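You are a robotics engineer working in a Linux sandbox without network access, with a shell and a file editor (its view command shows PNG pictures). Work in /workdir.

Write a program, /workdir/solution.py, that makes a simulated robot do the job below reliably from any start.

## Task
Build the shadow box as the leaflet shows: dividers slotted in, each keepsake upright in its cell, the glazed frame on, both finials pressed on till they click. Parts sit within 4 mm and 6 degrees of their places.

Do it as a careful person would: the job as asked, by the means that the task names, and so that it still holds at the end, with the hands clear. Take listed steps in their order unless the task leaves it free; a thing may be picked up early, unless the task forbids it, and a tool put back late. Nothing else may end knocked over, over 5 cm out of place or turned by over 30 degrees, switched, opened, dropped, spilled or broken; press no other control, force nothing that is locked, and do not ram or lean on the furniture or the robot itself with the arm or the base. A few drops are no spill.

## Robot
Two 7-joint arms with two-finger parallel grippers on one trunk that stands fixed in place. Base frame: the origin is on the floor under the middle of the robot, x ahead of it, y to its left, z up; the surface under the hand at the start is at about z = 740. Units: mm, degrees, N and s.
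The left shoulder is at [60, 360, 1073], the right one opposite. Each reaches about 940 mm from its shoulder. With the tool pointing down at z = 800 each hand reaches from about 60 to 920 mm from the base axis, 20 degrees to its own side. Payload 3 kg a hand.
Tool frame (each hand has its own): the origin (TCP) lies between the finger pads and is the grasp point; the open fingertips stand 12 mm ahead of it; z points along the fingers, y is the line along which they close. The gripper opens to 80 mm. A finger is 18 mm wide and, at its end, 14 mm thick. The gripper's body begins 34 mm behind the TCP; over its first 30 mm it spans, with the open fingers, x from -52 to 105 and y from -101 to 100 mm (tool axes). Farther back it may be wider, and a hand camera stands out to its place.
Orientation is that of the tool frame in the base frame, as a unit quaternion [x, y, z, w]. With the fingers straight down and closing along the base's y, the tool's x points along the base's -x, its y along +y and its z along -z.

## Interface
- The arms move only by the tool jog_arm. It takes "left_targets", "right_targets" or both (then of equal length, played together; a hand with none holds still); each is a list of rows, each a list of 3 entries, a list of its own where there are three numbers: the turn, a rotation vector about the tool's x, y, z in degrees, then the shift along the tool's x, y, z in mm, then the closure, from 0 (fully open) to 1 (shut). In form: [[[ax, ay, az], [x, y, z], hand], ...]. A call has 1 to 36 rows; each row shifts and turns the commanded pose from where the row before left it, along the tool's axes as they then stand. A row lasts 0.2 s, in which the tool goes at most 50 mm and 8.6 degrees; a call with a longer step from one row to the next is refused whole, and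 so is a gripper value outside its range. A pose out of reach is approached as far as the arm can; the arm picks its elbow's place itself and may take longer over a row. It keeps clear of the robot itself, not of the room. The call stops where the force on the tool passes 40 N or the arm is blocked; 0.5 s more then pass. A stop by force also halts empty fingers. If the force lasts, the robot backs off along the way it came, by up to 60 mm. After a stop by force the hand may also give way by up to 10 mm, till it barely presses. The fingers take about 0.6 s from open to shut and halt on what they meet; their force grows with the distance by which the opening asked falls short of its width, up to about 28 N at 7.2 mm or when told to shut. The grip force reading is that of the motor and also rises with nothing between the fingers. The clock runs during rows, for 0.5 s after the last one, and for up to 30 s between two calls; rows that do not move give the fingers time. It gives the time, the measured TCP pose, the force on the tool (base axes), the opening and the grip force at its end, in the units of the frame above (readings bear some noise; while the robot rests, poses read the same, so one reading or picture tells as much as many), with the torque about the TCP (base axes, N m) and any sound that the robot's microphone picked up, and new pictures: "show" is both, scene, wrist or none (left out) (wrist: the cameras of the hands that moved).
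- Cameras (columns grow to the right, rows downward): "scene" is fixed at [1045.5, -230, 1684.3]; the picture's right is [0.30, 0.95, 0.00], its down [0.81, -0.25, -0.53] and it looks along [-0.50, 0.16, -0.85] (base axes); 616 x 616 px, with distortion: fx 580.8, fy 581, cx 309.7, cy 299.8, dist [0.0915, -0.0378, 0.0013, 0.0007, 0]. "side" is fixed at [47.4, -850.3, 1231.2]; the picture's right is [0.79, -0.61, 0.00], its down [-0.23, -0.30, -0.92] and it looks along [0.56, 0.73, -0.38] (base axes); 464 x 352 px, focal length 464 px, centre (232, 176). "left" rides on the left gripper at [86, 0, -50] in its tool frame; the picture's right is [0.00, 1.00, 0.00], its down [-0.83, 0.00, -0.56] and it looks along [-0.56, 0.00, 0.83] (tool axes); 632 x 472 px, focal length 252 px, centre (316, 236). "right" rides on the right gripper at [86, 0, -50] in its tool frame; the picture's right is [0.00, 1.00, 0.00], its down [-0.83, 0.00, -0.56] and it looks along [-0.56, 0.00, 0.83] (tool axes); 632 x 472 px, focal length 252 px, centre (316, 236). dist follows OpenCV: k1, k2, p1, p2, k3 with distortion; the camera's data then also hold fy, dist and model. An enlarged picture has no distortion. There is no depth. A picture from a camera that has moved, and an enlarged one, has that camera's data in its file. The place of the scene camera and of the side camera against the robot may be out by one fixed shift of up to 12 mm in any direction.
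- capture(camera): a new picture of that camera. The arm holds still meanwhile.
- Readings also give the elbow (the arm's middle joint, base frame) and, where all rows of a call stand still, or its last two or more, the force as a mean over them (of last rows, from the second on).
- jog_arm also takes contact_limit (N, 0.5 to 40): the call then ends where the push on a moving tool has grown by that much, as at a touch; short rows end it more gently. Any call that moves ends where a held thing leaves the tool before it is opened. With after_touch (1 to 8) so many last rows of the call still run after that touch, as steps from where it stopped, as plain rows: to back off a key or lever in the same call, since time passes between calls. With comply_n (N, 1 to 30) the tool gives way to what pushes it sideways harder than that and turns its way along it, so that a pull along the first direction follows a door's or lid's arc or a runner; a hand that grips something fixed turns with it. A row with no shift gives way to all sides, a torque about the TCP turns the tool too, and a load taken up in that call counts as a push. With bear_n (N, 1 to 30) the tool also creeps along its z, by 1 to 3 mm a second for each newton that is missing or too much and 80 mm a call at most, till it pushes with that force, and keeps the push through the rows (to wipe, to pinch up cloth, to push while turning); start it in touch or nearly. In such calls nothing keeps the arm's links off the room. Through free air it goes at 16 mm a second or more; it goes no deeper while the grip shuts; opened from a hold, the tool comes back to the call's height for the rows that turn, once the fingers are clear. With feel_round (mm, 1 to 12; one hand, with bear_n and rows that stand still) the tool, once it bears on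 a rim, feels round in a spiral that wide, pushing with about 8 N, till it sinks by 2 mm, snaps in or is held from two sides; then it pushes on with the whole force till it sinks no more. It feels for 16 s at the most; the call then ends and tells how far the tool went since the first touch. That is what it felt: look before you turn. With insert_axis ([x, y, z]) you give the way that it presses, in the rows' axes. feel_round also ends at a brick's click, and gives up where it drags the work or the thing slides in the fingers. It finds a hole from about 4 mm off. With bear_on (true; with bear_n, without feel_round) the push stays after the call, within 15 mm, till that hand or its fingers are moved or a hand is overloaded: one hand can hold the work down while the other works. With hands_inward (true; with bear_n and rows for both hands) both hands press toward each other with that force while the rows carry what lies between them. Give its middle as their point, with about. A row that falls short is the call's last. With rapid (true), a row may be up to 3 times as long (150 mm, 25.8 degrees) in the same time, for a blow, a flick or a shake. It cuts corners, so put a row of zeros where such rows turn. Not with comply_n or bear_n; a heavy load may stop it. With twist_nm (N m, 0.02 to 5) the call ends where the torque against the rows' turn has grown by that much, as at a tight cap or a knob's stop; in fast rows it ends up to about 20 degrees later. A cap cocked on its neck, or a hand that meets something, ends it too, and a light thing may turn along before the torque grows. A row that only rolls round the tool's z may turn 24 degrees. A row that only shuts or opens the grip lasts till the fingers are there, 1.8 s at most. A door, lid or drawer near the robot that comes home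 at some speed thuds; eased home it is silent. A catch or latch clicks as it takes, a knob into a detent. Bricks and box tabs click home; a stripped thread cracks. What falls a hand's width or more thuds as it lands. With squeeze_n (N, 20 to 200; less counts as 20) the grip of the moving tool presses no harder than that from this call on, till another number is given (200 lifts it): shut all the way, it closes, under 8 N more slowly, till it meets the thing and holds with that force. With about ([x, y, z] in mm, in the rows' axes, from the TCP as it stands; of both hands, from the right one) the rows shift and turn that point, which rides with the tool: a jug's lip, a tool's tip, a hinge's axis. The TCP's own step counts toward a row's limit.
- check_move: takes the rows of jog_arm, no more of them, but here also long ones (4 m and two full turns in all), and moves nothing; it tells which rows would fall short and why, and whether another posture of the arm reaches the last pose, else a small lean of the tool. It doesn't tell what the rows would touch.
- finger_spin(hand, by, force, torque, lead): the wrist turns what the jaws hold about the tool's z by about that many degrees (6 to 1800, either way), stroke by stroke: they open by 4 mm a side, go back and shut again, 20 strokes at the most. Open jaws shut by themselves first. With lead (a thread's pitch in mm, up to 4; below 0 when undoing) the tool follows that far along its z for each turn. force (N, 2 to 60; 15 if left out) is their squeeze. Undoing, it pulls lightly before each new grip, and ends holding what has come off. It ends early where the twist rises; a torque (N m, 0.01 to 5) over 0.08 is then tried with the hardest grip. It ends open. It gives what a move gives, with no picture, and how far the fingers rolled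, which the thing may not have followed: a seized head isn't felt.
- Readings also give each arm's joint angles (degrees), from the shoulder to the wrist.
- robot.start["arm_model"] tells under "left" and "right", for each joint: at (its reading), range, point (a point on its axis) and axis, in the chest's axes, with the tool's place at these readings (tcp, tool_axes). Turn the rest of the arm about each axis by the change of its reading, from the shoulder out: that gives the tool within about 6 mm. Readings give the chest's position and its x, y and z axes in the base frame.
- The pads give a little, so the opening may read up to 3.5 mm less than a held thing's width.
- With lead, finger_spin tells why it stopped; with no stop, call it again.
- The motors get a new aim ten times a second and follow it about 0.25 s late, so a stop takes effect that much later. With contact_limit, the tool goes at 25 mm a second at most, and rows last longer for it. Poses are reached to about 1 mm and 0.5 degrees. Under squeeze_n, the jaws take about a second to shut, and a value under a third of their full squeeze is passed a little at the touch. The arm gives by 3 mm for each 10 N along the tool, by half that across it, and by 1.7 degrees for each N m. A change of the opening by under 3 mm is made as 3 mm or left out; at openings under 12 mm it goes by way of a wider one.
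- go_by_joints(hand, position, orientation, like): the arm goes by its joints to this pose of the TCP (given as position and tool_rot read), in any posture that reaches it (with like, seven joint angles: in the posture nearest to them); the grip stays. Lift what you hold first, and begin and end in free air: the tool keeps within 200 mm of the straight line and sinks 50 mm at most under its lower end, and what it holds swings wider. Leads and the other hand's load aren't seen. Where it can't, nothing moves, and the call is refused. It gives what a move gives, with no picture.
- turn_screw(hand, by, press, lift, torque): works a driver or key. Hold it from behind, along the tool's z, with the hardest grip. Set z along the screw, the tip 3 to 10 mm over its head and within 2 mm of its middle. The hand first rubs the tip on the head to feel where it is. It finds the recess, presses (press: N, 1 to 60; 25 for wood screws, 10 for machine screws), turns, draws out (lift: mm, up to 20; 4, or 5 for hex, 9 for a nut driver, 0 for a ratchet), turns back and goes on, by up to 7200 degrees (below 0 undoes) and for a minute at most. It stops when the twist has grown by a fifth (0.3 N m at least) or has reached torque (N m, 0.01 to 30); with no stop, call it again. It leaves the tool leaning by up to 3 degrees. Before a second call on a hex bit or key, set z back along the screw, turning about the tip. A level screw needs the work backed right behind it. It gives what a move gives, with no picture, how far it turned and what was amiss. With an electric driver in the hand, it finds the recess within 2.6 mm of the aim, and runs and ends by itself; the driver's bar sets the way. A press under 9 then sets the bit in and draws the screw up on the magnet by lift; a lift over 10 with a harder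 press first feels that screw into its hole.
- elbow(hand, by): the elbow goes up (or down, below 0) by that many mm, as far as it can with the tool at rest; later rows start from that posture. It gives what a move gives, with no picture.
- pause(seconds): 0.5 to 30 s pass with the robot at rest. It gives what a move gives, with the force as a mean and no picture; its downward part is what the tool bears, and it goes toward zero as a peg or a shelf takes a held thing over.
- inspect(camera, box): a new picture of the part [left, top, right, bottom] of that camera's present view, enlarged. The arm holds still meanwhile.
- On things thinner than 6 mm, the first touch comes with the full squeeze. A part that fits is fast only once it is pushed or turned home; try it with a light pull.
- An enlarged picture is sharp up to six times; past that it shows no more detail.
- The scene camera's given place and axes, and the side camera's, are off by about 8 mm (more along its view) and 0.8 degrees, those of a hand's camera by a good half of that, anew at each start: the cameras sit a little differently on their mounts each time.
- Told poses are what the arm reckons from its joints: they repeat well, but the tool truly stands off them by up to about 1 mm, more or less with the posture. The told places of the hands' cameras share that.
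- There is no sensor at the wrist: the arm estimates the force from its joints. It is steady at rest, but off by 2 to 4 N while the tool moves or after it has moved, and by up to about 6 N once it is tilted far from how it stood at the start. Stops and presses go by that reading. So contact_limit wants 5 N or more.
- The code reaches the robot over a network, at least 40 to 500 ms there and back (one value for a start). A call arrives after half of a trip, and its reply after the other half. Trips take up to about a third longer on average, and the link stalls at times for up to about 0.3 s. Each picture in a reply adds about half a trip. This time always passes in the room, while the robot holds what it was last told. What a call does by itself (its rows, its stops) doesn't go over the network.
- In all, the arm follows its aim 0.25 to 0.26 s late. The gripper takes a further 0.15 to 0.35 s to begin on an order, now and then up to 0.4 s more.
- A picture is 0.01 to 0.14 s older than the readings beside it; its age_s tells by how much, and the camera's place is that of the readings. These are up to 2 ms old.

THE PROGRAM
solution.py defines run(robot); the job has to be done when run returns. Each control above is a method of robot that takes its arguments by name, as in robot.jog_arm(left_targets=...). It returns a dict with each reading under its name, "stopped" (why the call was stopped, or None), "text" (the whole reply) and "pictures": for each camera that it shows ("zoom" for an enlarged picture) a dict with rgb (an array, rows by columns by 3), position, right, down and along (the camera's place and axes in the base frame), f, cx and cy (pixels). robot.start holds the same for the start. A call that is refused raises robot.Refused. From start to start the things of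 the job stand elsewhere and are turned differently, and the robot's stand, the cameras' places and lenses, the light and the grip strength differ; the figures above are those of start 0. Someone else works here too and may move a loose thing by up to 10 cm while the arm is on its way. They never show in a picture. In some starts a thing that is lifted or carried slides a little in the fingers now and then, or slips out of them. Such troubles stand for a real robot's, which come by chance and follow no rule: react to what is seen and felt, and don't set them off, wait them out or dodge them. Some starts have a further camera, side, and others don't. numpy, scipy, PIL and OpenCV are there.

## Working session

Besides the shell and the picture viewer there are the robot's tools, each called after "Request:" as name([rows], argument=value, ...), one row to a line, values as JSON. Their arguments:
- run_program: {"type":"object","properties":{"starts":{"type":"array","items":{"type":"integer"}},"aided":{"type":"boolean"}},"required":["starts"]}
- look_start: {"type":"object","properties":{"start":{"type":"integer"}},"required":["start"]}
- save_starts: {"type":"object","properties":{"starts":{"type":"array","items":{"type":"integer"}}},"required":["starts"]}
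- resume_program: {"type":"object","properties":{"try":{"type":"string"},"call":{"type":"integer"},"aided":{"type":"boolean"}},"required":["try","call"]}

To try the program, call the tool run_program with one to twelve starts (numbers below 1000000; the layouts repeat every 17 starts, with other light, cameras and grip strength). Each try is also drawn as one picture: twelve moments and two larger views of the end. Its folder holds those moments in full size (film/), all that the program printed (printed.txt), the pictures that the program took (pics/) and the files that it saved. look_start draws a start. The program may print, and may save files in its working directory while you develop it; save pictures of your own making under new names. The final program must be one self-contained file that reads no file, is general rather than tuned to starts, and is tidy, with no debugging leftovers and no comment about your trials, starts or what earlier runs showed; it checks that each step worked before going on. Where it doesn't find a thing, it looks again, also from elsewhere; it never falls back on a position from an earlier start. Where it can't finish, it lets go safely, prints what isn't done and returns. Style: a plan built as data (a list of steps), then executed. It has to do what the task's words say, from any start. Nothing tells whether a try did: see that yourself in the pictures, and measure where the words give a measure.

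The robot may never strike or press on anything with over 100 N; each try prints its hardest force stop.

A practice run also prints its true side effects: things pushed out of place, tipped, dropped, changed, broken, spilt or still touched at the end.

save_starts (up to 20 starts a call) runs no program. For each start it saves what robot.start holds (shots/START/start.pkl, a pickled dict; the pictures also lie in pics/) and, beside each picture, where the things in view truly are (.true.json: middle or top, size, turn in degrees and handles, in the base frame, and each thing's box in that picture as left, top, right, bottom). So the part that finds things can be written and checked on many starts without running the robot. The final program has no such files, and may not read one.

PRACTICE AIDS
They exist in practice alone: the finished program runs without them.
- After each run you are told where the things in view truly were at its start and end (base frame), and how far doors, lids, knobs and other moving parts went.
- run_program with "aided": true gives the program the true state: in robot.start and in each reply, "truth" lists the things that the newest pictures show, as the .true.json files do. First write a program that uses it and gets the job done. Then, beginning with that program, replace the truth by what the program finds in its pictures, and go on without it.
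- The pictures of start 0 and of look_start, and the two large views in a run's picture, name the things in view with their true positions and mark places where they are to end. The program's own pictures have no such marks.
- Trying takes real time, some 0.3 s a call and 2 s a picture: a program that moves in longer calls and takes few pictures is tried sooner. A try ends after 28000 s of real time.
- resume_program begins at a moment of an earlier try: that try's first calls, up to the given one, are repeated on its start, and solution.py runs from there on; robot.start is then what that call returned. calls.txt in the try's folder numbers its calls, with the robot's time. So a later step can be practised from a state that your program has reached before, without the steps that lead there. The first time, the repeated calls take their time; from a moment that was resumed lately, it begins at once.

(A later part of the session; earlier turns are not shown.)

View /tmp/ends.png

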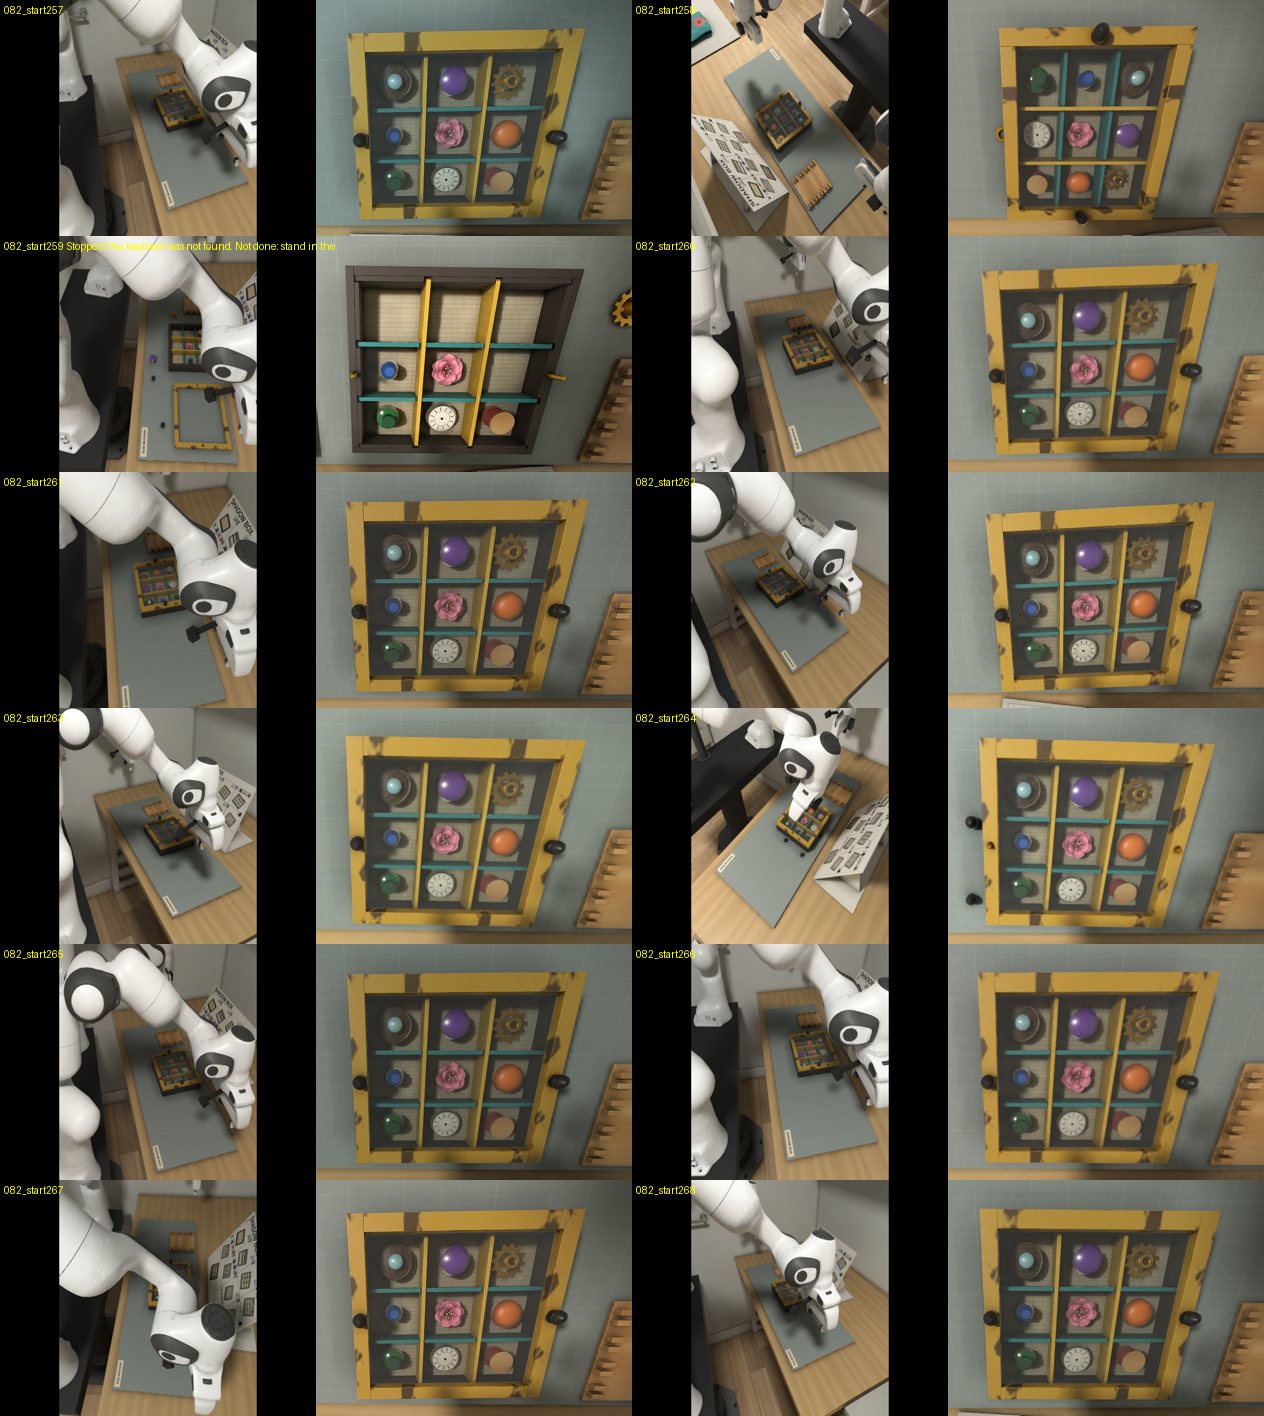

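```bash
cd /workdir; cat dev/measure.py; python dev/measure.py <<'E'
257: 599,0,-89 560,0 589,-34 618,0 588,32 646,66 647,1 648,-66 589,66 588,0 590,-66 531,65 530,-1 531,-66 589,0 588,103
258: 640,-80,180 640,-100 606,-70 640,-42 673,-71 704,-129 638,-129 573,-129 705,-70 638,-73 573,-70 704,-11 639,-12 573,-13 640,-70 537,-70
260: 496,-50,-89 457,-51 486,-83 515,-49 485,-17 546,16 546,-50 547,-116 485,16 488,-49 488,-116 428,15 429,-52 433,-118 487,-49 484,53
261: 498,-48,-90 459,-48 488,-82 517,-48 488,-15 545,18 545,-48 546,-115 488,18 488,-49 488,-114 429,17 429,-49 431,-114 488,-48 489,-151
262: 602,2,-88 564,0 594,-32 621,3 591,35 648,69 651,3 653,-63 589,68 592,0 594,-67 532,64 534,-2 537,-67 593,1 588,104
263: 648,-52,-91 609,-51 639,-85 668,-52 638,-18 697,13 696,-53 695,-119 639,15 638,-53 636,-117 581,14 579,-52 579,-116 639,-52 637,-154
265: 551,2,-89 513,2 542,-32 571,2 542,36 600,68 600,3 601,-64 541,69 541,3 541,-63 483,67 483,1 484,-65 541,1 541,105
266: 550,-52,-90 511,-51 541,-85 570,-52 540,-18 598,13 599,-52 598,-118 540,14 540,-53 540,-118 483,15 482,-52 481,-118 540,-50 540,-155
267: 500,-3,-89 461,-4 490,-37 519,-2 489,31 547,64 548,-2 549,-68 489,64 490,-3 490,-69 431,61 431,-4 433,-69 490,-4 493,-106
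268: 694,1,-90 656,1 684,-32 713,1 685,35 741,67 743,1 743,-64 683,66 683,1 684,-64 627,68 626,2 627,-65 685,2 684,-102
E
diff <(cat src_082/p*.py) solution.py
```

```text
"""measure.py < lines 'start: case x,y,yaw; 4 dividers; reel watch bottle toad rose thimble cog knob nest; frame; finial'"""
import sys, numpy as np
names='div div div div reel watch bottle toadstool rose thimble cog knob nest frame finial'.split()
P={'div':[(0,29),(0,-29),(33,0),(-33,0)],'reel':[(-66,58)],'watch':[(0,58)],'bottle':[(66,58)],'toadstool':[(-66,0)],'rose':[(0,0)],'thimble':[(66,0)],'cog':[(-66,-58)],'knob':[(0,-58)],'nest':[(66,-58)],'frame':[(0,0)],'finial':[(103,0),(-103,0)]}
for line in sys.stdin:
    s,rest=line.split(':'); d=[tuple(map(float,t.split(','))) for t in rest.split()]; assert len(d)==16,(s,len(d))
    x,y,a=d[0]; a=np.radians(a); R=np.array([[np.cos(a),-np.sin(a)],[np.sin(a),np.cos(a)]]); o=np.array([x,y])-R@(0,9.5)
    e=[min(np.linalg.norm(R.T@(np.array(p)-o)-q) for q in P[n]) for n,p in zip(names,d[1:])]
    print(s,'worst %.1f mm'%max(e),names[int(np.argmax(e))],np.round(e,1))
257 worst 2.0 mm nest [0.8 1.4 0.6 1.2 0.9 0.5 1.1 0.7 1.5 0.7 0.7 1.5 2.  0.5 0.3]
258 worst 3.2 mm rose [0.5 1.1 0.5 0.5 2.1 2.1 1.1 1.1 3.2 1.1 2.5 1.1 1.1 0.5 0.5]
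260 worst 3.4 mm nest [0.6 1.1 0.8 0.9 2.8 1.7 1.6 0.4 1.9 0.4 0.7 1.  3.4 1.3 0.7]
261 worst 1.8 mm knob [0.5 1.1 0.5 0.5 1.5 1.5 1.1 0.5 1.1 0.5 1.8 1.8 0.5 0.5 0.5]
262 worst 2.8 mm thimble [0.8 0.8 0.6 0.5 0.7 0.9 0.8 1.3 1.7 2.8 1.6 1.7 0.7 0.8 1.1]
263 worst 1.9 mm knob [0.6 1.1 0.6 1.4 0.7 0.5 0.4 1.1 1.3 1.6 1.3 1.9 0.9 0.5 0.9]
265 worst 2.0 mm thimble [0.8 0.8 0.6 1.6 1.9 0.5 0.9 1.3 1.3 2.  0.7 0.5 0.7 1.  1.3]
266 worst 2.1 mm frame [1.1 0.5 0.5 1.1 1.1 0.5 0.5 0.5 1.1 0.5 1.1 0.5 1.5 2.1 0.5]
267 worst 1.7 mm thimble [0.6 1.4 0.8 1.5 0.4 0.5 0.7 1.2 0.5 1.7 0.9 1.5 1.3 1.  0.7]
268 worst 1.8 mm toadstool [0.5 0.5 0.5 1.1 1.5 0.5 1.1 1.8 1.5 1.1 1.1 1.1 0.5 1.1 0.5]
378,379c378,379
<         self.raw = cv2.GaussianBlur(picture['rgb'].astype(np.float32), (0, 0), 0.7)
<         self.size = np.array(self.raw.shape[1::-1])
---
>         self.pixels = picture['rgb']
>         self.size = np.array(self.pixels.shape[1::-1])
390a391,394
>     def raw(self):
>         return cv2.GaussianBlur(self.pixels.astype(np.float32), (0, 0), 0.7)
> 
>     @property
407c411
<         clear = np.ones(self.raw.shape[:2], np.float32)
---
>         clear = np.ones(self.pixels.shape[:2], np.float32)
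768c772
<         scores = []
---
>         scores, radius = [], kind.radius + (45 if kind is MAT else 19)
770c774
<             along, across = np.moveaxis(kind.half - np.abs(self.stencil(np.hypot(*kind.half) + 20, yaw)), 2, 0)
---
>             along, across = np.moveaxis(kind.half - np.abs(self.stencil(radius, yaw)), 2, 0)
773c777,779
<             if kind is not CASE:    # its outer walls and its shadow are as dark as its rim
---
>             if kind is MAT:     # uncalibrated cameras misjudge its length, and the leaflet at its side is as grey
>                 flanks += [(np.abs(along + 30) < 15) & (across >= 0)]
>             elif kind is not CASE:      # its outer walls and its shadow are as dark as its rim
1430c1436
<                 self.scene.mat = fit_edges(MAT, self.scene.mat, views, 14)[0]
---
>                 self.scene.mat = fit_edges(MAT, self.scene.mat, views, 22)[0]
```

```bash
cd /workdir; for s in 301 302; do echo == $s; grep "shift_of\|FINAL\|AMEND\|round\|misplacement" runs/081_start$s/log.txt | awk -F'[][]' '$2>=830' | grep -v finial | cut -c1-190; done
```

```text
== 301
[838]   misplacement [1.7 0. ]
[843]     shift_of ink bottle [3.3 1.5]
[843]     shift_of watch face [1.  0.5]
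[843]     shift_of cotton reel [0.8 3.9]
[843]     shift_of thimble [0.8 1.8]
[843]     shift_of rose [-0.7  0.6]
[843]     shift_of toadstool [1.3 1.6]
[843]     shift_of nest [1.2 0.8]
[843]     shift_of china knob [ 0.  -3.9]
[843]     shift_of cog [1.4 1.3]
[850]     round china knob [846, 848, 850] shift [ 0.3 -3.6 -0.1] tilt 1 like [2.4 2.8 2.7] ERR [-0.8  0.2  0.4] true tilt 0 yaw -9.0
[850]   misplacement [3.7 0.1]
[890]     round china knob [886, 888, 890] shift [-1.  -0.2 -0.3] tilt 1 like [2.7 2.8 2.6] ERR [-0.9 -0.1  0.1] true tilt 0 yaw -9.0
[890]   misplacement [4.9 0.3]
[890]   misplacement [4.9 0.3]
[911]     round china knob [907, 909, 911] shift [ 0.  -0.4  0.4] tilt 1 like [2.7 2.8 2.5] ERR [-0.6  0.4  0.6] true tilt 0 yaw -9.0
[911]   misplacement [0.5 0.1]
[916]     shift_of ink bottle [2.7 0.5]
[916]     shift_of watch face [ 0.4 -0.6]
[916]     shift_of cotton reel [0.4 2.8]
[916]     shift_of thimble [0.4 0.6]
[916]     shift_of rose [-1.2 -0.3]
[916]     shift_of toadstool [0.8 0.6]
[916]     shift_of nest [0.6 0. ]
[916]     shift_of china knob [-0.1 -0.5]
[916]     shift_of cog [0.7 0.4]
[949]   misplacement [1.3 0. ]
[954]     shift_of ink bottle [3.3 1.3]
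[954]     shift_of watch face [1.3 0.3]
[954]     shift_of cotton reel [0.8 3.7]
[954]     shift_of thimble [0.8 2.3]
[954]     shift_of rose [-0.6  0.2]
[954]     shift_of toadstool [1.5 1.5]
[954]     shift_of nest [1.1 0.8]
[954]     shift_of china knob [0.4 0.2]
[954]     shift_of cog [1.5 1.1]
[997]   misplacement [1.7 1.5]
[1055]   misplacement [0.7 1.5]
[1069] FINAL long divider [ 0.5  0.3 -0.5] 0
[1069] FINAL long divider [ 0.5  0.3 -0.5] 0
[1069] FINAL short divider [ 0.1 -0.2 -0.5] 0
[1069] FINAL short divider [ 0.9 -0.2 -0.5] 0
[1069] FINAL ink bottle [ 1.7  0.8 -0.5] 0
[1069] FINAL watch face [ 0.5 -1.2 -0.5] 0
[1069] FINAL cotton reel [ 0.4  2.9 -0.5] 0
[1069] FINAL thimble [-0.3  1.8  0. ] 0
[1069] FINAL rose [-1.5 -0.2  0.2] 0
[1069] FINAL toadstool [1.3 0.8 0. ] 0
[1069] FINAL nest [-0.4  0.8  0. ] 0
[1069] FINAL china knob [-0.5 -0.2 -0.5] 0
[1069] FINAL cog [1.3 0.8 0. ] 0
[1069] FINAL glazed frame [-0.5 -0.2  0.2] 0
== 302
[835]     round china knob [831, 833, 835] shift [-0.2  0.7  1.2] tilt 0 like [2.6 2.7 2.5] ERR [0.4 1.6 0.6] true tilt 0 yaw 171.0
[835]   misplacement [1.3 0.1]
[835] AMEND skipped
[873]   misplacement [0.8 0. ]
[878]     shift_of ink bottle [-0.  -0.3]
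[878]     shift_of watch face [-1.2 -0.5]
[878]     shift_of cotton reel [0.  0.6]
[878]     shift_of thimble [ 0.5 -0.8]
[878]     shift_of rose [ 1.3 -0.8]
[878]     shift_of toadstool [-0.2 -0.1]
[878]     shift_of nest [-0.5 -0.2]
[878]     shift_of china knob [ 0.1 -5. ]
[878]     shift_of cog [-0.1 -0.5]
[885]     round china knob [881, 883, 885] shift [ 0.2 -4.7  0.4] tilt 1 like [2.4 2.7 2.7] ERR [0.6 1.1 0.9] true tilt 0 yaw 171.0
[885]   misplacement [4.7 0.2]
[924]     round china knob [920, 922, 924] shift [ 0.  -0.1 -0.1] tilt 1 like [2.7 2.8 2.6] ERR [0.7 1.  0.6] true tilt 0 yaw 171.0
[924]   misplacement [4.6 0.1]
[924]   misplacement [4.6 0.1]
[945]     round china knob [941, 943, 945] shift [1.  0.3 0.1] tilt 0 like [2.7 2.7 2.5] ERR [0.5 1.  0.7] true tilt 0 yaw 171.0
[945]   misplacement [0.8 0.2]
[950]     shift_of ink bottle [ 0. -0.]
[950]     shift_of watch face [-1.1 -0.4]
[950]     shift_of cotton reel [0.3 0.6]
[950]     shift_of thimble [ 0.7 -1. ]
[950]     shift_of rose [ 1.4 -0.6]
[950]     shift_of toadstool [ 0. -0.]
[950]     shift_of nest [-0.7  0.1]
[950]     shift_of china knob [0.9 0.1]
[950]     shift_of cog [-0.1 -0.4]
[985]   misplacement [1.1 0. ]
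[990]     shift_of ink bottle [-0.7 -0.2]
[990]     shift_of watch face [-1.5 -0.6]
[990]     shift_of cotton reel [0.1 0.6]
[990]     shift_of thimble [-0.1 -0.3]
[990]     shift_of rose [ 1.1 -0.6]
[990]     shift_of toadstool [-0.1 -0.1]
[990]     shift_of nest [-1.   0.4]
[990]     shift_of china knob [0.6 0.3]
[990]     shift_of cog [-0.2 -0.1]
[1034]   misplacement [0.9 1.4]
[1084]   misplacement [0.7 1.6]
[1097] FINAL long divider [ 0.5 -0.3 -0.5] 0
[1097] FINAL long divider [ 1.5  0.7 -0.5] 0
[1097] FINAL short divider [-0.1 -0.8 -0.5] 0
[1097] FINAL short divider [ 1.1 -0.8 -0.5] 0
[1097] FINAL ink bottle [-0.6 -0.9 -0.5] 0
[1097] FINAL watch face [-0.5 -0.8 -0.5] 0
[1097] FINAL cotton reel [ 0.7  0.2 -0.5] 0
[1097] FINAL thimble [0.3 0.2 0. ] 0
[1097] FINAL rose [ 1.5 -0.8  0.2] 0
[1097] FINAL toadstool [0.7 0.2 0. ] 0
[1097] FINAL nest [-0.7  0.2  0. ] 0
[1097] FINAL china knob [ 1.5  0.2 -0.5] 0
[1097] FINAL cog [0.6 0.2 0. ] 0
[1097] FINAL glazed frame [0.5 0.2 0.2] 0
```

Request:
run_program(starts=[259,264,269,270,271,272,273,274,275,276,277,278])

```text
start 259: the program ran to its end; ended at 1352 s after 801 calls; force stops 0; side effects: none; picture: runs/083_start259/film.png
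truly, at the start (base frame, mm): shadow box case middle [500.0, -50.0, 774.0], turned -90.0 degrees; long teal divider middle [494.0, 220.0, 766.0], turned -90.0 degrees; short yellow divider middle [562.0, 220.0, 766.0], turned -90.0 degrees; long teal divider middle [528.0, 220.0, 766.0], turned -90.0 degrees; short yellow divider middle [596.0, 220.0, 766.0], turned -90.0 degrees; red cotton reel middle [314.0, 121.0, 760.0], turned 121.0 degrees; white watch face middle [385.0, 247.0, 753.0], turned -166.0 degrees; tiny green ink bottle middle [319.0, 229.0, 760.0], turned 132.0 degrees; orange toadstool middle [368.0, 383.0, 757.0], turned 82.0 degrees; pink cast rose middle [264.0, -344.0, 749.0], turned 91.0 degrees; blue thimble middle [343.0, -57.0, 759.0], turned 101.0 degrees; gold cog middle [422.0, 149.0, 754.0], turned -81.0 degrees; purple china knob middle [322.0, -110.0, 759.0], turned -85.0 degrees; small brown nest middle [321.0, 311.0, 760.0], turned -105.0 degrees; glazed gold frame middle [510.0, -325.0, 754.0], turned -90.0 degrees; black finial middle [327.0, -193.0, 756.0], turned -31.0 degrees
truly, at the end (base frame, mm): shadow box case middle [500.0, -50.0, 774.0], turned -90.0 degrees; long teal divider middle [461.0, -50.0, 767.0], turned -90.0 degrees; short yellow divider middle [490.0, -83.0, 767.0], turned 0.0 degrees; long teal divider middle [519.0, -50.0, 767.0], turned -90.0 degrees; short yellow divider middle [490.0, -17.0, 768.0], turned 0.0 degrees; red cotton reel middle [548.0, 16.0, 766.0], turned 121.0 degrees; white watch face middle [547.0, -50.0, 759.0], turned -166.0 degrees; tiny green ink bottle middle [547.0, -117.0, 766.0], turned 131.0 degrees; orange toadstool middle [491.0, 16.0, 767.0], turned 118.0 degrees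; pink cast rose middle [490.0, -47.0, 763.0], turned 55.0 degrees; blue thimble middle [490.0, -116.0, 765.0], turned 137.0 degrees; gold cog middle [432.0, 17.0, 760.0], turned -81.0 degrees; purple china knob middle [432.0, -50.0, 765.0], turned -49.0 degrees; small brown nest middle [431.0, -115.0, 766.0], turned -106.0 degrees; glazed gold frame middle [491.0, -50.0, 788.0], turned -90.0 degrees; black finial middle [490.0, -153.0, 803.0], turned -31.0 degrees

start 264: the program ran to its end; ended at 1267 s after 804 calls; force stops 0; side effects: none; picture: runs/083_start264/film.png
truly, at the start (base frame, mm): shadow box case middle [650.0, 0.0, 774.0], turned -90.0 degrees; long teal divider middle [644.0, 270.0, 766.0], turned -90.0 degrees; short yellow divider middle [712.0, 270.0, 766.0], turned -90.0 degrees; long teal divider middle [678.0, 270.0, 766.0], turned -90.0 degrees; short yellow divider middle [746.0, 270.0, 766.0], turned -90.0 degrees; red cotton reel middle [490.0, -70.0, 760.0], turned -90.0 degrees; white watch face middle [501.0, 303.0, 753.0], turned 93.0 degrees; tiny green ink bottle middle [540.0, 395.0, 760.0], turned 80.0 degrees; orange toadstool middle [659.0, 403.0, 761.0], turned 79.0 degrees; pink cast rose middle [420.0, -25.0, 749.0], turned 149.0 degrees; blue thimble middle [422.0, 164.0, 751.0], turned -88.0 degrees; gold cog middle [444.0, 62.0, 754.0], turned 139.0 degrees; purple china knob middle [463.0, -167.0, 759.0], turned 104.0 degrees; small brown nest middle [481.0, 200.0, 760.0], turned 103.0 degrees; glazed gold frame middle [660.0, -275.0, 754.0], turned -90.0 degrees; black finial middle [613.0, -130.0, 756.0], turned 179.0 degrees
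truly, at the end (base frame, mm): shadow box case middle [648.0, -2.0, 774.0], turned -91.0 degrees; long teal divider middle [667.0, -2.0, 767.0], turned -91.0 degrees; short yellow divider middle [638.0, -35.0, 767.0], turned -1.0 degrees; long teal divider middle [609.0, -1.0, 767.0], turned -91.0 degrees; short yellow divider middle [639.0, 32.0, 767.0], turned -1.0 degrees; red cotton reel middle [697.0, 61.0, 766.0], turned -91.0 degrees; white watch face middle [696.0, -4.0, 759.0], turned 92.0 degrees; tiny green ink bottle middle [694.0, -71.0, 766.0], turned 79.0 degrees; orange toadstool middle [638.0, 64.0, 767.0], turned 113.0 degrees; pink cast rose middle [637.0, -2.0, 763.0], turned -176.0 degrees; blue thimble middle [637.0, -69.0, 765.0], turned -53.0 degrees; gold cog middle [582.0, 64.0, 760.0], turned 139.0 degrees; purple china knob middle [580.0, -1.0, 765.0], turned 140.0 degrees; small brown nest middle [579.0, -68.0, 766.0], turned 102.0 degrees; glazed gold frame middle [637.0, -1.0, 788.0], turned -91.0 degrees; black finial middle [637.0, -105.0, 803.0], turned 88.0 degrees

start 269: the program ran to its end; ended at 1273 s after 817 calls; force stops 0; side effects: none; picture: runs/083_start269/film.png
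truly, at the start (base frame, mm): shadow box case middle [499.0, 0.0, 774.0], turned -90.0 degrees; long teal divider middle [494.0, 270.0, 766.0], turned -90.0 degrees; short yellow divider middle [562.0, 270.0, 766.0], turned -90.0 degrees; long teal divider middle [528.0, 270.0, 766.0], turned -90.0 degrees; short yellow divider middle [596.0, 270.0, 766.0], turned -90.0 degrees; red cotton reel middle [275.0, 45.0, 757.0], turned -97.0 degrees; white watch face middle [297.0, 174.0, 753.0], turned -135.0 degrees; tiny green ink bottle middle [345.0, 394.0, 760.0], turned -46.0 degrees; orange toadstool middle [573.0, 144.0, 761.0], turned -66.0 degrees; pink cast rose middle [289.0, -57.0, 757.0], turned -141.0 degrees; blue thimble middle [365.0, 66.0, 759.0], turned 123.0 degrees; gold cog middle [350.0, 256.0, 754.0], turned -130.0 degrees; purple china knob middle [423.0, 236.0, 759.0], turned -9.0 degrees; small brown nest middle [361.0, 177.0, 760.0], turned 180.0 degrees; glazed gold frame middle [510.0, -275.0, 754.0], turned -90.0 degrees; black finial middle [373.0, -228.0, 756.0], turned 16.0 degrees
truly, at the end (base frame, mm): shadow box case middle [498.0, -3.0, 774.0], turned -90.0 degrees; long teal divider middle [460.0, -3.0, 767.0], turned -90.0 degrees; short yellow divider middle [490.0, -37.0, 767.0], turned 0.0 degrees; long teal divider middle [518.0, -3.0, 767.0], turned -90.0 degrees; short yellow divider middle [490.0, 31.0, 767.0], turned 0.0 degrees; red cotton reel middle [547.0, 62.0, 766.0], turned -99.0 degrees; white watch face middle [548.0, -5.0, 759.0], turned -135.0 degrees; tiny green ink bottle middle [547.0, -70.0, 766.0], turned -45.0 degrees; orange toadstool middle [489.0, 63.0, 767.0], turned -66.0 degrees; pink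 cast rose middle [489.0, -3.0, 763.0], turned -94.0 degrees; blue thimble middle [489.0, -70.0, 765.0], turned 160.0 degrees; gold cog middle [431.0, 63.0, 760.0], turned -130.0 degrees; purple china knob middle [430.0, -4.0, 765.0], turned 27.0 degrees; small brown nest middle [431.0, -70.0, 766.0], turned 179.0 degrees; glazed gold frame middle [489.0, -3.0, 788.0], turned -90.0 degrees; black finial middle [489.0, -106.0, 803.0], turned 14.0 degrees

start 270: the program ran to its end; ended at 1523 s after 816 calls; force stops 0; side effects: none; picture: runs/083_start270/film.png
truly, at the start (base frame, mm): shadow box case middle [750.0, -50.0, 774.0], turned -90.0 degrees; long teal divider middle [744.0, 220.0, 766.0], turned -90.0 degrees; short yellow divider middle [812.0, 220.0, 766.0], turned -90.0 degrees; long teal divider middle [778.0, 220.0, 766.0], turned -90.0 degrees; short yellow divider middle [846.0, 220.0, 766.0], turned -90.0 degrees; red cotton reel middle [595.0, 133.0, 760.0], turned -78.0 degrees; white watch face middle [594.0, 308.0, 753.0], turned -47.0 degrees; tiny green ink bottle middle [522.0, 113.0, 756.0], turned 82.0 degrees; orange toadstool middle [580.0, 248.0, 761.0], turned -15.0 degrees; pink cast rose middle [605.0, 80.0, 757.0], turned -5.0 degrees; blue thimble middle [630.0, 249.0, 759.0], turned -50.0 degrees; gold cog middle [565.0, 4.0, 754.0], turned 45.0 degrees; purple china knob middle [522.0, -300.0, 755.0], turned -83.0 degrees; small brown nest middle [677.0, 302.0, 760.0], turned -86.0 degrees; glazed gold frame middle [741.0, -386.0, 754.0], turned -102.0 degrees; black finial middle [751.0, -186.0, 756.0], turned -179.0 degrees
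truly, at the end (base frame, mm): shadow box case middle [748.0, -50.0, 774.0], turned -90.0 degrees; long teal divider middle [709.0, -50.0, 767.0], turned -90.0 degrees; short yellow divider middle [738.0, -82.0, 767.0], turned 0.0 degrees; long teal divider middle [767.0, -50.0, 767.0], turned -90.0 degrees; short yellow divider middle [738.0, -17.0, 767.0], turned 0.0 degrees; red cotton reel middle [796.0, 15.0, 766.0], turned -77.0 degrees; white watch face middle [794.0, -51.0, 759.0], turned -49.0 degrees; tiny green ink bottle middle [794.0, -118.0, 766.0], turned 80.0 degrees; orange toadstool middle [737.0, 16.0, 767.0], turned 20.0 degrees; pink cast rose middle [736.0, -50.0, 763.0], turned 30.0 degrees; blue thimble middle [736.0, -115.0, 765.0], turned -69.0 degrees; gold cog middle [679.0, 16.0, 760.0], turned 45.0 degrees; purple china knob middle [679.0, -50.0, 765.0], turned -47.0 degrees; small brown nest middle [679.0, -116.0, 766.0], turned -84.0 degrees; glazed gold frame middle [739.0, -49.0, 788.0], turned -90.0 degrees; black finial middle [737.0, -153.0, 803.0], turned 100.0 degrees

start 271: the program ran to its end; ended at 1782 s after 988 calls; force stops 0; side effects: none; picture: runs/083_start271/film.png
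truly, at the start (base frame, mm): shadow box case middle [749.0, 50.0, 774.0], turned -90.0 degrees; long teal divider middle [744.0, 320.0, 766.0], turned -90.0 degrees; short yellow divider middle [812.0, 320.0, 766.0], turned -90.0 degrees; long teal divider middle [778.0, 320.0, 766.0], turned -90.0 degrees; short yellow divider middle [846.0, 320.0, 766.0], turned -90.0 degrees; red cotton reel middle [543.0, 72.0, 760.0], turned 98.0 degrees; white watch face middle [600.0, 76.0, 753.0], turned -29.0 degrees; tiny green ink bottle middle [524.0, 158.0, 756.0], turned 84.0 degrees; orange toadstool middle [648.0, 528.0, 753.0], turned 1.0 degrees; pink cast rose middle [589.0, -260.0, 757.0], turned -127.0 degrees; blue thimble middle [693.0, 483.0, 751.0], turned -147.0 degrees; gold cog middle [530.0, 285.0, 752.0], turned 103.0 degrees; purple china knob middle [619.0, 275.0, 759.0], turned -149.0 degrees; small brown nest middle [633.0, 355.0, 760.0], turned 93.0 degrees; glazed gold frame middle [760.0, -225.0, 754.0], turned -90.0 degrees; black finial middle [587.0, -23.0, 756.0], turned -44.0 degrees
truly, at the end (base frame, mm): shadow box case middle [744.0, 50.0, 774.0], turned -89.0 degrees; long teal divider middle [763.0, 50.0, 767.0], turned -89.0 degrees; short yellow divider middle [735.0, 16.0, 767.0], turned 1.0 degrees; long teal divider middle [705.0, 49.0, 767.0], turned -89.0 degrees; short yellow divider middle [734.0, 83.0, 767.0], turned 1.0 degrees; red cotton reel middle [790.0, 117.0, 766.0], turned 99.0 degrees; white watch face middle [792.0, 50.0, 759.0], turned -29.0 degrees; tiny green ink bottle middle [794.0, -15.0, 766.0], turned 84.0 degrees; orange toadstool middle [731.0, 114.0, 767.0], turned 28.0 degrees; pink cast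 rose middle [734.0, 50.0, 763.0], turned -163.0 degrees; blue thimble middle [733.0, -16.0, 765.0], turned -91.0 degrees; gold cog middle [674.0, 113.0, 760.0], turned 108.0 degrees; purple china knob middle [674.0, 47.0, 765.0], turned 177.0 degrees; small brown nest middle [677.0, -18.0, 766.0], turned 95.0 degrees; glazed gold frame middle [733.0, 50.0, 788.0], turned -89.0 degrees; black finial middle [736.0, -54.0, 803.0], turned -46.0 degrees
Left out of place: short divider, short divider

start 272: the program ran to its end; ended at 1370 s after 839 calls; force stops 0; side effects: none; picture: runs/083_start272/film.png
truly, at the start (base frame, mm): shadow box case middle [650.0, -50.0, 774.0], turned -90.0 degrees; long teal divider middle [644.0, 220.0, 766.0], turned -90.0 degrees; short yellow divider middle [712.0, 220.0, 766.0], turned -90.0 degrees; long teal divider middle [678.0, 220.0, 766.0], turned -90.0 degrees; short yellow divider middle [746.0, 220.0, 766.0], turned -90.0 degrees; red cotton reel middle [448.0, 124.0, 760.0], turned -81.0 degrees; white watch face middle [521.0, 180.0, 753.0], turned -175.0 degrees; tiny green ink bottle middle [471.0, 337.0, 760.0], turned -143.0 degrees; orange toadstool middle [552.0, 320.0, 761.0], turned 178.0 degrees; pink cast rose middle [492.0, -105.0, 757.0], turned 73.0 degrees; blue thimble middle [466.0, 247.0, 759.0], turned 77.0 degrees; gold cog middle [421.0, -127.0, 751.0], turned 123.0 degrees; purple china knob middle [441.0, -229.0, 759.0], turned 149.0 degrees; small brown nest middle [426.0, 45.0, 757.0], turned -133.0 degrees; glazed gold frame middle [601.0, -415.0, 754.0], turned 90.0 degrees; black finial middle [565.0, -189.0, 756.0], turned 158.0 degrees
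truly, at the end (base frame, mm): shadow box case middle [647.0, -49.0, 774.0], turned -90.0 degrees; long teal divider middle [609.0, -49.0, 767.0], turned -90.0 degrees; short yellow divider middle [638.0, -83.0, 767.0], turned 0.0 degrees; long teal divider middle [667.0, -49.0, 767.0], turned -90.0 degrees; short yellow divider middle [639.0, -16.0, 767.0], turned 0.0 degrees; red cotton reel middle [696.0, 16.0, 766.0], turned -81.0 degrees; white watch face middle [696.0, -50.0, 759.0], turned -175.0 degrees; tiny green ink bottle middle [696.0, -115.0, 766.0], turned -143.0 degrees; orange toadstool middle [638.0, 17.0, 767.0], turned 141.0 degrees; pink cast rose middle [637.0, -49.0, 763.0], turned 37.0 degrees; blue thimble middle [637.0, -117.0, 765.0], turned 43.0 degrees; gold cog middle [579.0, 17.0, 760.0], turned 122.0 degrees; purple china knob middle [580.0, -49.0, 765.0], turned 113.0 degrees; small brown nest middle [581.0, -116.0, 766.0], turned -137.0 degrees; glazed gold frame middle [637.0, -49.0, 788.0], turned 90.0 degrees; black finial middle [638.0, -152.0, 803.0], turned 86.0 degrees

start 273: the program ran to its end; ended at 1643 s after 937 calls; force stops 0; side effects: none; picture: runs/083_start273/film.png
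truly, at the start (base frame, mm): shadow box case middle [599.0, 0.0, 774.0], turned -90.0 degrees; long teal divider middle [594.0, 270.0, 766.0], turned -90.0 degrees; short yellow divider middle [662.0, 270.0, 766.0], turned -90.0 degrees; long teal divider middle [628.0, 270.0, 766.0], turned -90.0 degrees; short yellow divider middle [696.0, 270.0, 766.0], turned -90.0 degrees; red cotton reel middle [440.0, -70.0, 760.0], turned -90.0 degrees; white watch face middle [478.0, 160.0, 753.0], turned -177.0 degrees; tiny green ink bottle middle [465.0, 394.0, 760.0], turned -85.0 degrees; orange toadstool middle [467.0, 349.0, 761.0], turned -180.0 degrees; pink cast rose middle [450.0, -300.0, 757.0], turned -153.0 degrees; blue thimble middle [389.0, 28.0, 759.0], turned -169.0 degrees; gold cog middle [378.0, -136.0, 752.0], turned -122.0 degrees; purple china knob middle [404.0, -210.0, 759.0], turned -6.0 degrees; small brown nest middle [402.0, 116.0, 760.0], turned 145.0 degrees; glazed gold frame middle [610.0, -275.0, 754.0], turned -90.0 degrees; black finial middle [453.0, 17.0, 756.0], turned -131.0 degrees
truly, at the end (base frame, mm): shadow box case middle [599.0, -1.0, 774.0], turned -92.0 degrees; long teal divider middle [562.0, 0.0, 767.0], turned -92.0 degrees; short yellow divider middle [590.0, -34.0, 767.0], turned -2.0 degrees; long teal divider middle [619.0, -1.0, 767.0], turned -91.0 degrees; short yellow divider middle [591.0, 33.0, 767.0], turned -2.0 degrees; red cotton reel middle [650.0, 64.0, 766.0], turned -92.0 degrees; white watch face middle [647.0, -2.0, 759.0], turned -179.0 degrees; tiny green ink bottle middle [644.0, -68.0, 766.0], turned -88.0 degrees; orange toadstool middle [591.0, 66.0, 767.0], turned -146.0 degrees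; pink cast rose middle [590.0, 0.0, 763.0], turned -118.0 degrees; blue thimble middle [585.0, -66.0, 765.0], turned -135.0 degrees; gold cog middle [535.0, 68.0, 760.0], turned -125.0 degrees; purple china knob middle [532.0, 1.0, 765.0], turned 28.0 degrees; small brown nest middle [528.0, -64.0, 766.0], turned 142.0 degrees; glazed gold frame middle [590.0, -1.0, 788.0], turned -92.0 degrees; black finial middle [587.0, -103.0, 803.0], turned -132.0 degrees

start 274: the program ran to its end; ended at 1436 s after 835 calls; force stops 0; side effects: none; picture: runs/083_start274/film.png
truly, at the start (base frame, mm): shadow box case middle [599.0, 0.0, 774.0], turned -90.0 degrees; long teal divider middle [594.0, 270.0, 766.0], turned -90.0 degrees; short yellow divider middle [662.0, 270.0, 766.0], turned -90.0 degrees; long teal divider middle [628.0, 270.0, 766.0], turned -90.0 degrees; short yellow divider middle [696.0, 270.0, 766.0], turned -90.0 degrees; red cotton reel middle [404.0, -351.0, 760.0], turned -147.0 degrees; white watch face middle [506.0, 202.0, 753.0], turned 19.0 degrees; tiny green ink bottle middle [416.0, -81.0, 760.0], turned 164.0 degrees; orange toadstool middle [456.0, 298.0, 761.0], turned -46.0 degrees; pink cast rose middle [375.0, 9.0, 753.0], turned 77.0 degrees; blue thimble middle [372.0, 206.0, 751.0], turned -144.0 degrees; gold cog middle [440.0, 70.0, 754.0], turned -90.0 degrees; purple china knob middle [468.0, -182.0, 759.0], turned -120.0 degrees; small brown nest middle [373.0, 139.0, 756.0], turned -34.0 degrees; glazed gold frame middle [610.0, -275.0, 754.0], turned -90.0 degrees; black finial middle [437.0, -275.0, 756.0], turned 143.0 degrees
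truly, at the end (base frame, mm): shadow box case middle [599.0, 2.0, 774.0], turned -91.0 degrees; long teal divider middle [560.0, 3.0, 767.0], turned -91.0 degrees; short yellow divider middle [589.0, -32.0, 767.0], turned -1.0 degrees; long teal divider middle [618.0, 2.0, 767.0], turned -91.0 degrees; short yellow divider middle [590.0, 36.0, 767.0], turned -1.0 degrees; red cotton reel middle [647.0, 68.0, 766.0], turned -148.0 degrees; white watch face middle [646.0, 0.0, 759.0], turned 17.0 degrees; tiny green ink bottle middle [647.0, -65.0, 766.0], turned 163.0 degrees; orange toadstool middle [591.0, 68.0, 767.0], turned -11.0 degrees; pink cast rose middle [588.0, 2.0, 763.0], turned 110.0 degrees; blue thimble middle [587.0, -64.0, 765.0], turned -109.0 degrees; gold cog middle [530.0, 68.0, 760.0], turned -91.0 degrees; purple china knob middle [531.0, 4.0, 765.0], turned -85.0 degrees; small brown nest middle [529.0, -62.0, 766.0], turned -34.0 degrees; glazed gold frame middle [589.0, 2.0, 788.0], turned -92.0 degrees; black finial middle [591.0, 105.0, 803.0], turned 143.0 degrees

start 275: the program ran to its end; ended at 1386 s after 830 calls; force stops 0; side effects: none; picture: runs/083_start275/film.png
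truly, at the start (base frame, mm): shadow box case middle [639.0, -80.0, 774.0], turned 179.0 degrees; long teal divider middle [644.0, 220.0, 766.0], turned -90.0 degrees; short yellow divider middle [712.0, 220.0, 766.0], turned -90.0 degrees; long teal divider middle [678.0, 220.0, 766.0], turned -90.0 degrees; short yellow divider middle [746.0, 220.0, 766.0], turned -90.0 degrees; red cotton reel middle [438.0, -140.0, 760.0], turned -33.0 degrees; white watch face middle [504.0, 171.0, 753.0], turned 36.0 degrees; tiny green ink bottle middle [567.0, 186.0, 760.0], turned 102.0 degrees; orange toadstool middle [493.0, 250.0, 761.0], turned 81.0 degrees; pink cast rose middle [490.0, -190.0, 757.0], turned -90.0 degrees; blue thimble middle [516.0, 348.0, 759.0], turned 118.0 degrees; gold cog middle [508.0, -270.0, 754.0], turned 134.0 degrees; purple china knob middle [477.0, 9.0, 759.0], turned -134.0 degrees; small brown nest middle [442.0, 187.0, 760.0], turned -21.0 degrees; glazed gold frame middle [674.0, -404.0, 754.0], turned 174.0 degrees; black finial middle [452.0, -73.0, 756.0], turned 163.0 degrees
truly, at the end (base frame, mm): shadow box case middle [636.0, -81.0, 774.0], turned 179.0 degrees; long teal divider middle [635.0, -101.0, 767.0], turned -1.0 degrees; short yellow divider middle [602.0, -72.0, 767.0], turned -91.0 degrees; long teal divider middle [637.0, -43.0, 767.0], turned -1.0 degrees; short yellow divider middle [670.0, -72.0, 767.0], turned -91.0 degrees; red cotton reel middle [700.0, -131.0, 766.0], turned 19.0 degrees; white watch face middle [637.0, -129.0, 759.0], turned -19.0 degrees; tiny green ink bottle middle [569.0, -128.0, 766.0], turned 102.0 degrees; orange toadstool middle [702.0, -75.0, 767.0], turned 25.0 degrees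; pink cast rose middle [635.0, -71.0, 763.0], turned -38.0 degrees; blue thimble middle [570.0, -71.0, 765.0], turned 63.0 degrees; gold cog middle [704.0, -16.0, 760.0], turned -176.0 degrees; purple china knob middle [637.0, -14.0, 765.0], turned 171.0 degrees; small brown nest middle [572.0, -12.0, 766.0], turned -22.0 degrees; glazed gold frame middle [636.0, -73.0, 788.0], turned 179.0 degrees; black finial middle [533.0, -69.0, 803.0], turned 163.0 degrees

start 276: the program ran to its end; ended at 1390 s after 808 calls; force stops 0; side effects: none; picture: runs/083_start276/film.png
truly, at the start (base frame, mm): shadow box case middle [500.0, -50.0, 774.0], turned -90.0 degrees; long teal divider middle [494.0, 220.0, 766.0], turned -90.0 degrees; short yellow divider middle [562.0, 220.0, 766.0], turned -90.0 degrees; long teal divider middle [528.0, 220.0, 766.0], turned -90.0 degrees; short yellow divider middle [596.0, 220.0, 766.0], turned -90.0 degrees; red cotton reel middle [314.0, 121.0, 760.0], turned 121.0 degrees; white watch face middle [385.0, 247.0, 753.0], turned -166.0 degrees; tiny green ink bottle middle [319.0, 229.0, 760.0], turned 132.0 degrees; orange toadstool middle [368.0, 383.0, 757.0], turned 82.0 degrees; pink cast rose middle [264.0, -344.0, 749.0], turned 91.0 degrees; blue thimble middle [343.0, -57.0, 759.0], turned 101.0 degrees; gold cog middle [422.0, 149.0, 754.0], turned -81.0 degrees; purple china knob middle [322.0, -110.0, 759.0], turned -85.0 degrees; small brown nest middle [321.0, 311.0, 760.0], turned -105.0 degrees; glazed gold frame middle [510.0, -325.0, 754.0], turned -90.0 degrees; black finial middle [327.0, -193.0, 756.0], turned -31.0 degrees
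truly, at the end (base frame, mm): shadow box case middle [500.0, -50.0, 774.0], turned -91.0 degrees; long teal divider middle [461.0, -50.0, 767.0], turned -90.0 degrees; short yellow divider middle [490.0, -84.0, 767.0], turned -1.0 degrees; long teal divider middle [520.0, -50.0, 767.0], turned -91.0 degrees; short yellow divider middle [491.0, -16.0, 767.0], turned -1.0 degrees; red cotton reel middle [549.0, 15.0, 766.0], turned 121.0 degrees; white watch face middle [548.0, -52.0, 759.0], turned -166.0 degrees; tiny green ink bottle middle [548.0, -118.0, 766.0], turned 130.0 degrees; orange toadstool middle [490.0, 16.0, 767.0], turned 117.0 degrees; pink cast rose middle [490.0, -50.0, 763.0], turned 55.0 degrees; blue thimble middle [489.0, -116.0, 765.0], turned 136.0 degrees; gold cog middle [434.0, 17.0, 760.0], turned -81.0 degrees; purple china knob middle [432.0, -50.0, 765.0], turned -49.0 degrees; small brown nest middle [432.0, -116.0, 766.0], turned -107.0 degrees; glazed gold frame middle [491.0, -50.0, 788.0], turned -90.0 degrees; black finial middle [489.0, -153.0, 803.0], turned -25.0 degrees

start 277: the program ran to its end; ended at 532 s after 338 calls; force stops 0; side effects: none; picture: runs/083_start277/film.png
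truly, at the start (base frame, mm): shadow box case middle [500.0, -50.0, 774.0], turned -90.0 degrees; long teal divider middle [494.0, 220.0, 766.0], turned -90.0 degrees; short yellow divider middle [562.0, 220.0, 766.0], turned -90.0 degrees; long teal divider middle [528.0, 220.0, 766.0], turned -90.0 degrees; short yellow divider middle [596.0, 220.0, 766.0], turned -90.0 degrees; red cotton reel middle [355.0, 113.0, 760.0], turned 80.0 degrees; white watch face middle [318.0, -64.0, 753.0], turned 73.0 degrees; tiny green ink bottle middle [288.0, 88.0, 760.0], turned -112.0 degrees; orange toadstool middle [454.0, 322.0, 761.0], turned 59.0 degrees; pink cast rose middle [278.0, -152.0, 754.0], turned 103.0 degrees; blue thimble middle [366.0, 316.0, 759.0], turned 175.0 degrees; gold cog middle [305.0, -309.0, 754.0], turned 174.0 degrees; purple china knob middle [315.0, 255.0, 759.0], turned 65.0 degrees; small brown nest middle [300.0, 175.0, 760.0], turned -56.0 degrees; glazed gold frame middle [510.0, -325.0, 754.0], turned -90.0 degrees; black finial middle [277.0, 30.0, 748.0], turned -25.0 degrees
truly, at the end (base frame, mm): shadow box case middle [500.0, -50.0, 774.0], turned -90.0 degrees; long teal divider middle [494.0, 220.0, 766.0], turned -90.0 degrees; short yellow divider middle [562.0, 220.0, 766.0], turned -90.0 degrees; long teal divider middle [528.0, 220.0, 766.0], turned -90.0 degrees; short yellow divider middle [596.0, 220.0, 766.0], turned -90.0 degrees; red cotton reel middle [355.0, 113.0, 760.0], turned 80.0 degrees; white watch face middle [318.0, -64.0, 753.0], turned 73.0 degrees; tiny green ink bottle middle [288.0, 88.0, 760.0], turned -112.0 degrees; orange toadstool middle [454.0, 322.0, 761.0], turned 59.0 degrees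; pink cast rose middle [278.0, -152.0, 754.0], turned 103.0 degrees; blue thimble middle [366.0, 316.0, 759.0], turned 175.0 degrees; gold cog middle [305.0, -309.0, 754.0], turned 174.0 degrees; purple china knob middle [315.0, 255.0, 759.0], turned 65.0 degrees; small brown nest middle [300.0, 175.0, 760.0], turned -56.0 degrees; glazed gold frame middle [510.0, -325.0, 754.0], turned -90.0 degrees; black finial middle [277.0, 30.0, 748.0], turned -25.0 degrees
Stopped: no hand can get at the long divider. Not done: slot in the long divider at (0, 29); slot in the long divider at (0, -29); slot in the short divider at (33, 0); slot in the short divider at (-33, 0); stand in the ink bottle at (66, 58); stand in the watch face at (0, 58); stand in the cotton reel at (-66, 58); stand in the thimble at (66, 0); stand in the rose at (0, 0); stand in the toadstool at (-66, 0); stand in the nest at (66, -58); stand in the china knob at (0, -58); stand in the cog at (-66, -58); lay on the glazed frame at (0, 0); press on the finial at (103, 0); press on the finial at (-103, 0)

start 278: the program ran to its end; ended at 1557 s after 957 calls; force stops 0; side effects: none; picture: runs/083_start278/film.png
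truly, at the start (base frame, mm): shadow box case middle [500.0, -50.0, 774.0], turned -90.0 degrees; long teal divider middle [494.0, 220.0, 766.0], turned -90.0 degrees; short yellow divider middle [562.0, 220.0, 766.0], turned -90.0 degrees; long teal divider middle [528.0, 220.0, 766.0], turned -90.0 degrees; short yellow divider middle [596.0, 220.0, 766.0], turned -90.0 degrees; red cotton reel middle [315.0, -377.0, 760.0], turned 155.0 degrees; white watch face middle [455.0, 380.0, 750.0], turned -46.0 degrees; tiny green ink bottle middle [254.0, 222.0, 752.0], turned -26.0 degrees; orange toadstool middle [348.0, 338.0, 761.0], turned 159.0 degrees; pink cast rose middle [277.0, -116.0, 753.0], turned 162.0 degrees; blue thimble middle [577.0, 89.0, 759.0], turned 42.0 degrees; gold cog middle [318.0, -38.0, 754.0], turned 88.0 degrees; purple china knob middle [310.0, 124.0, 759.0], turned -148.0 degrees; small brown nest middle [367.0, 222.0, 760.0], turned -79.0 degrees; glazed gold frame middle [510.0, -325.0, 754.0], turned -90.0 degrees; black finial middle [368.0, -141.0, 756.0], turned -93.0 degrees
truly, at the end (base frame, mm): shadow box case middle [498.0, -48.0, 774.0], turned -91.0 degrees; long teal divider middle [459.0, -48.0, 767.0], turned -91.0 degrees; short yellow divider middle [488.0, -82.0, 767.0], turned -1.0 degrees; long teal divider middle [517.0, -48.0, 767.0], turned -91.0 degrees; short yellow divider middle [489.0, -14.0, 767.0], turned -1.0 degrees; red cotton reel middle [548.0, 17.0, 766.0], turned 155.0 degrees; white watch face middle [546.0, -49.0, 759.0], turned 42.0 degrees; tiny green ink bottle middle [546.0, -114.0, 766.0], turned -165.0 degrees; orange toadstool middle [490.0, 18.0, 767.0], turned 123.0 degrees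; pink cast rose middle [489.0, -47.0, 763.0], turned -160.0 degrees; blue thimble middle [488.0, -113.0, 765.0], turned 41.0 degrees; gold cog middle [431.0, 20.0, 760.0], turned 88.0 degrees; purple china knob middle [430.0, -46.0, 765.0], turned -119.0 degrees; small brown nest middle [430.0, -113.0, 766.0], turned -80.0 degrees; glazed gold frame middle [488.0, -47.0, 788.0], turned -91.0 degrees; black finial middle [488.0, -151.0, 803.0], turned -96.0 degrees
```

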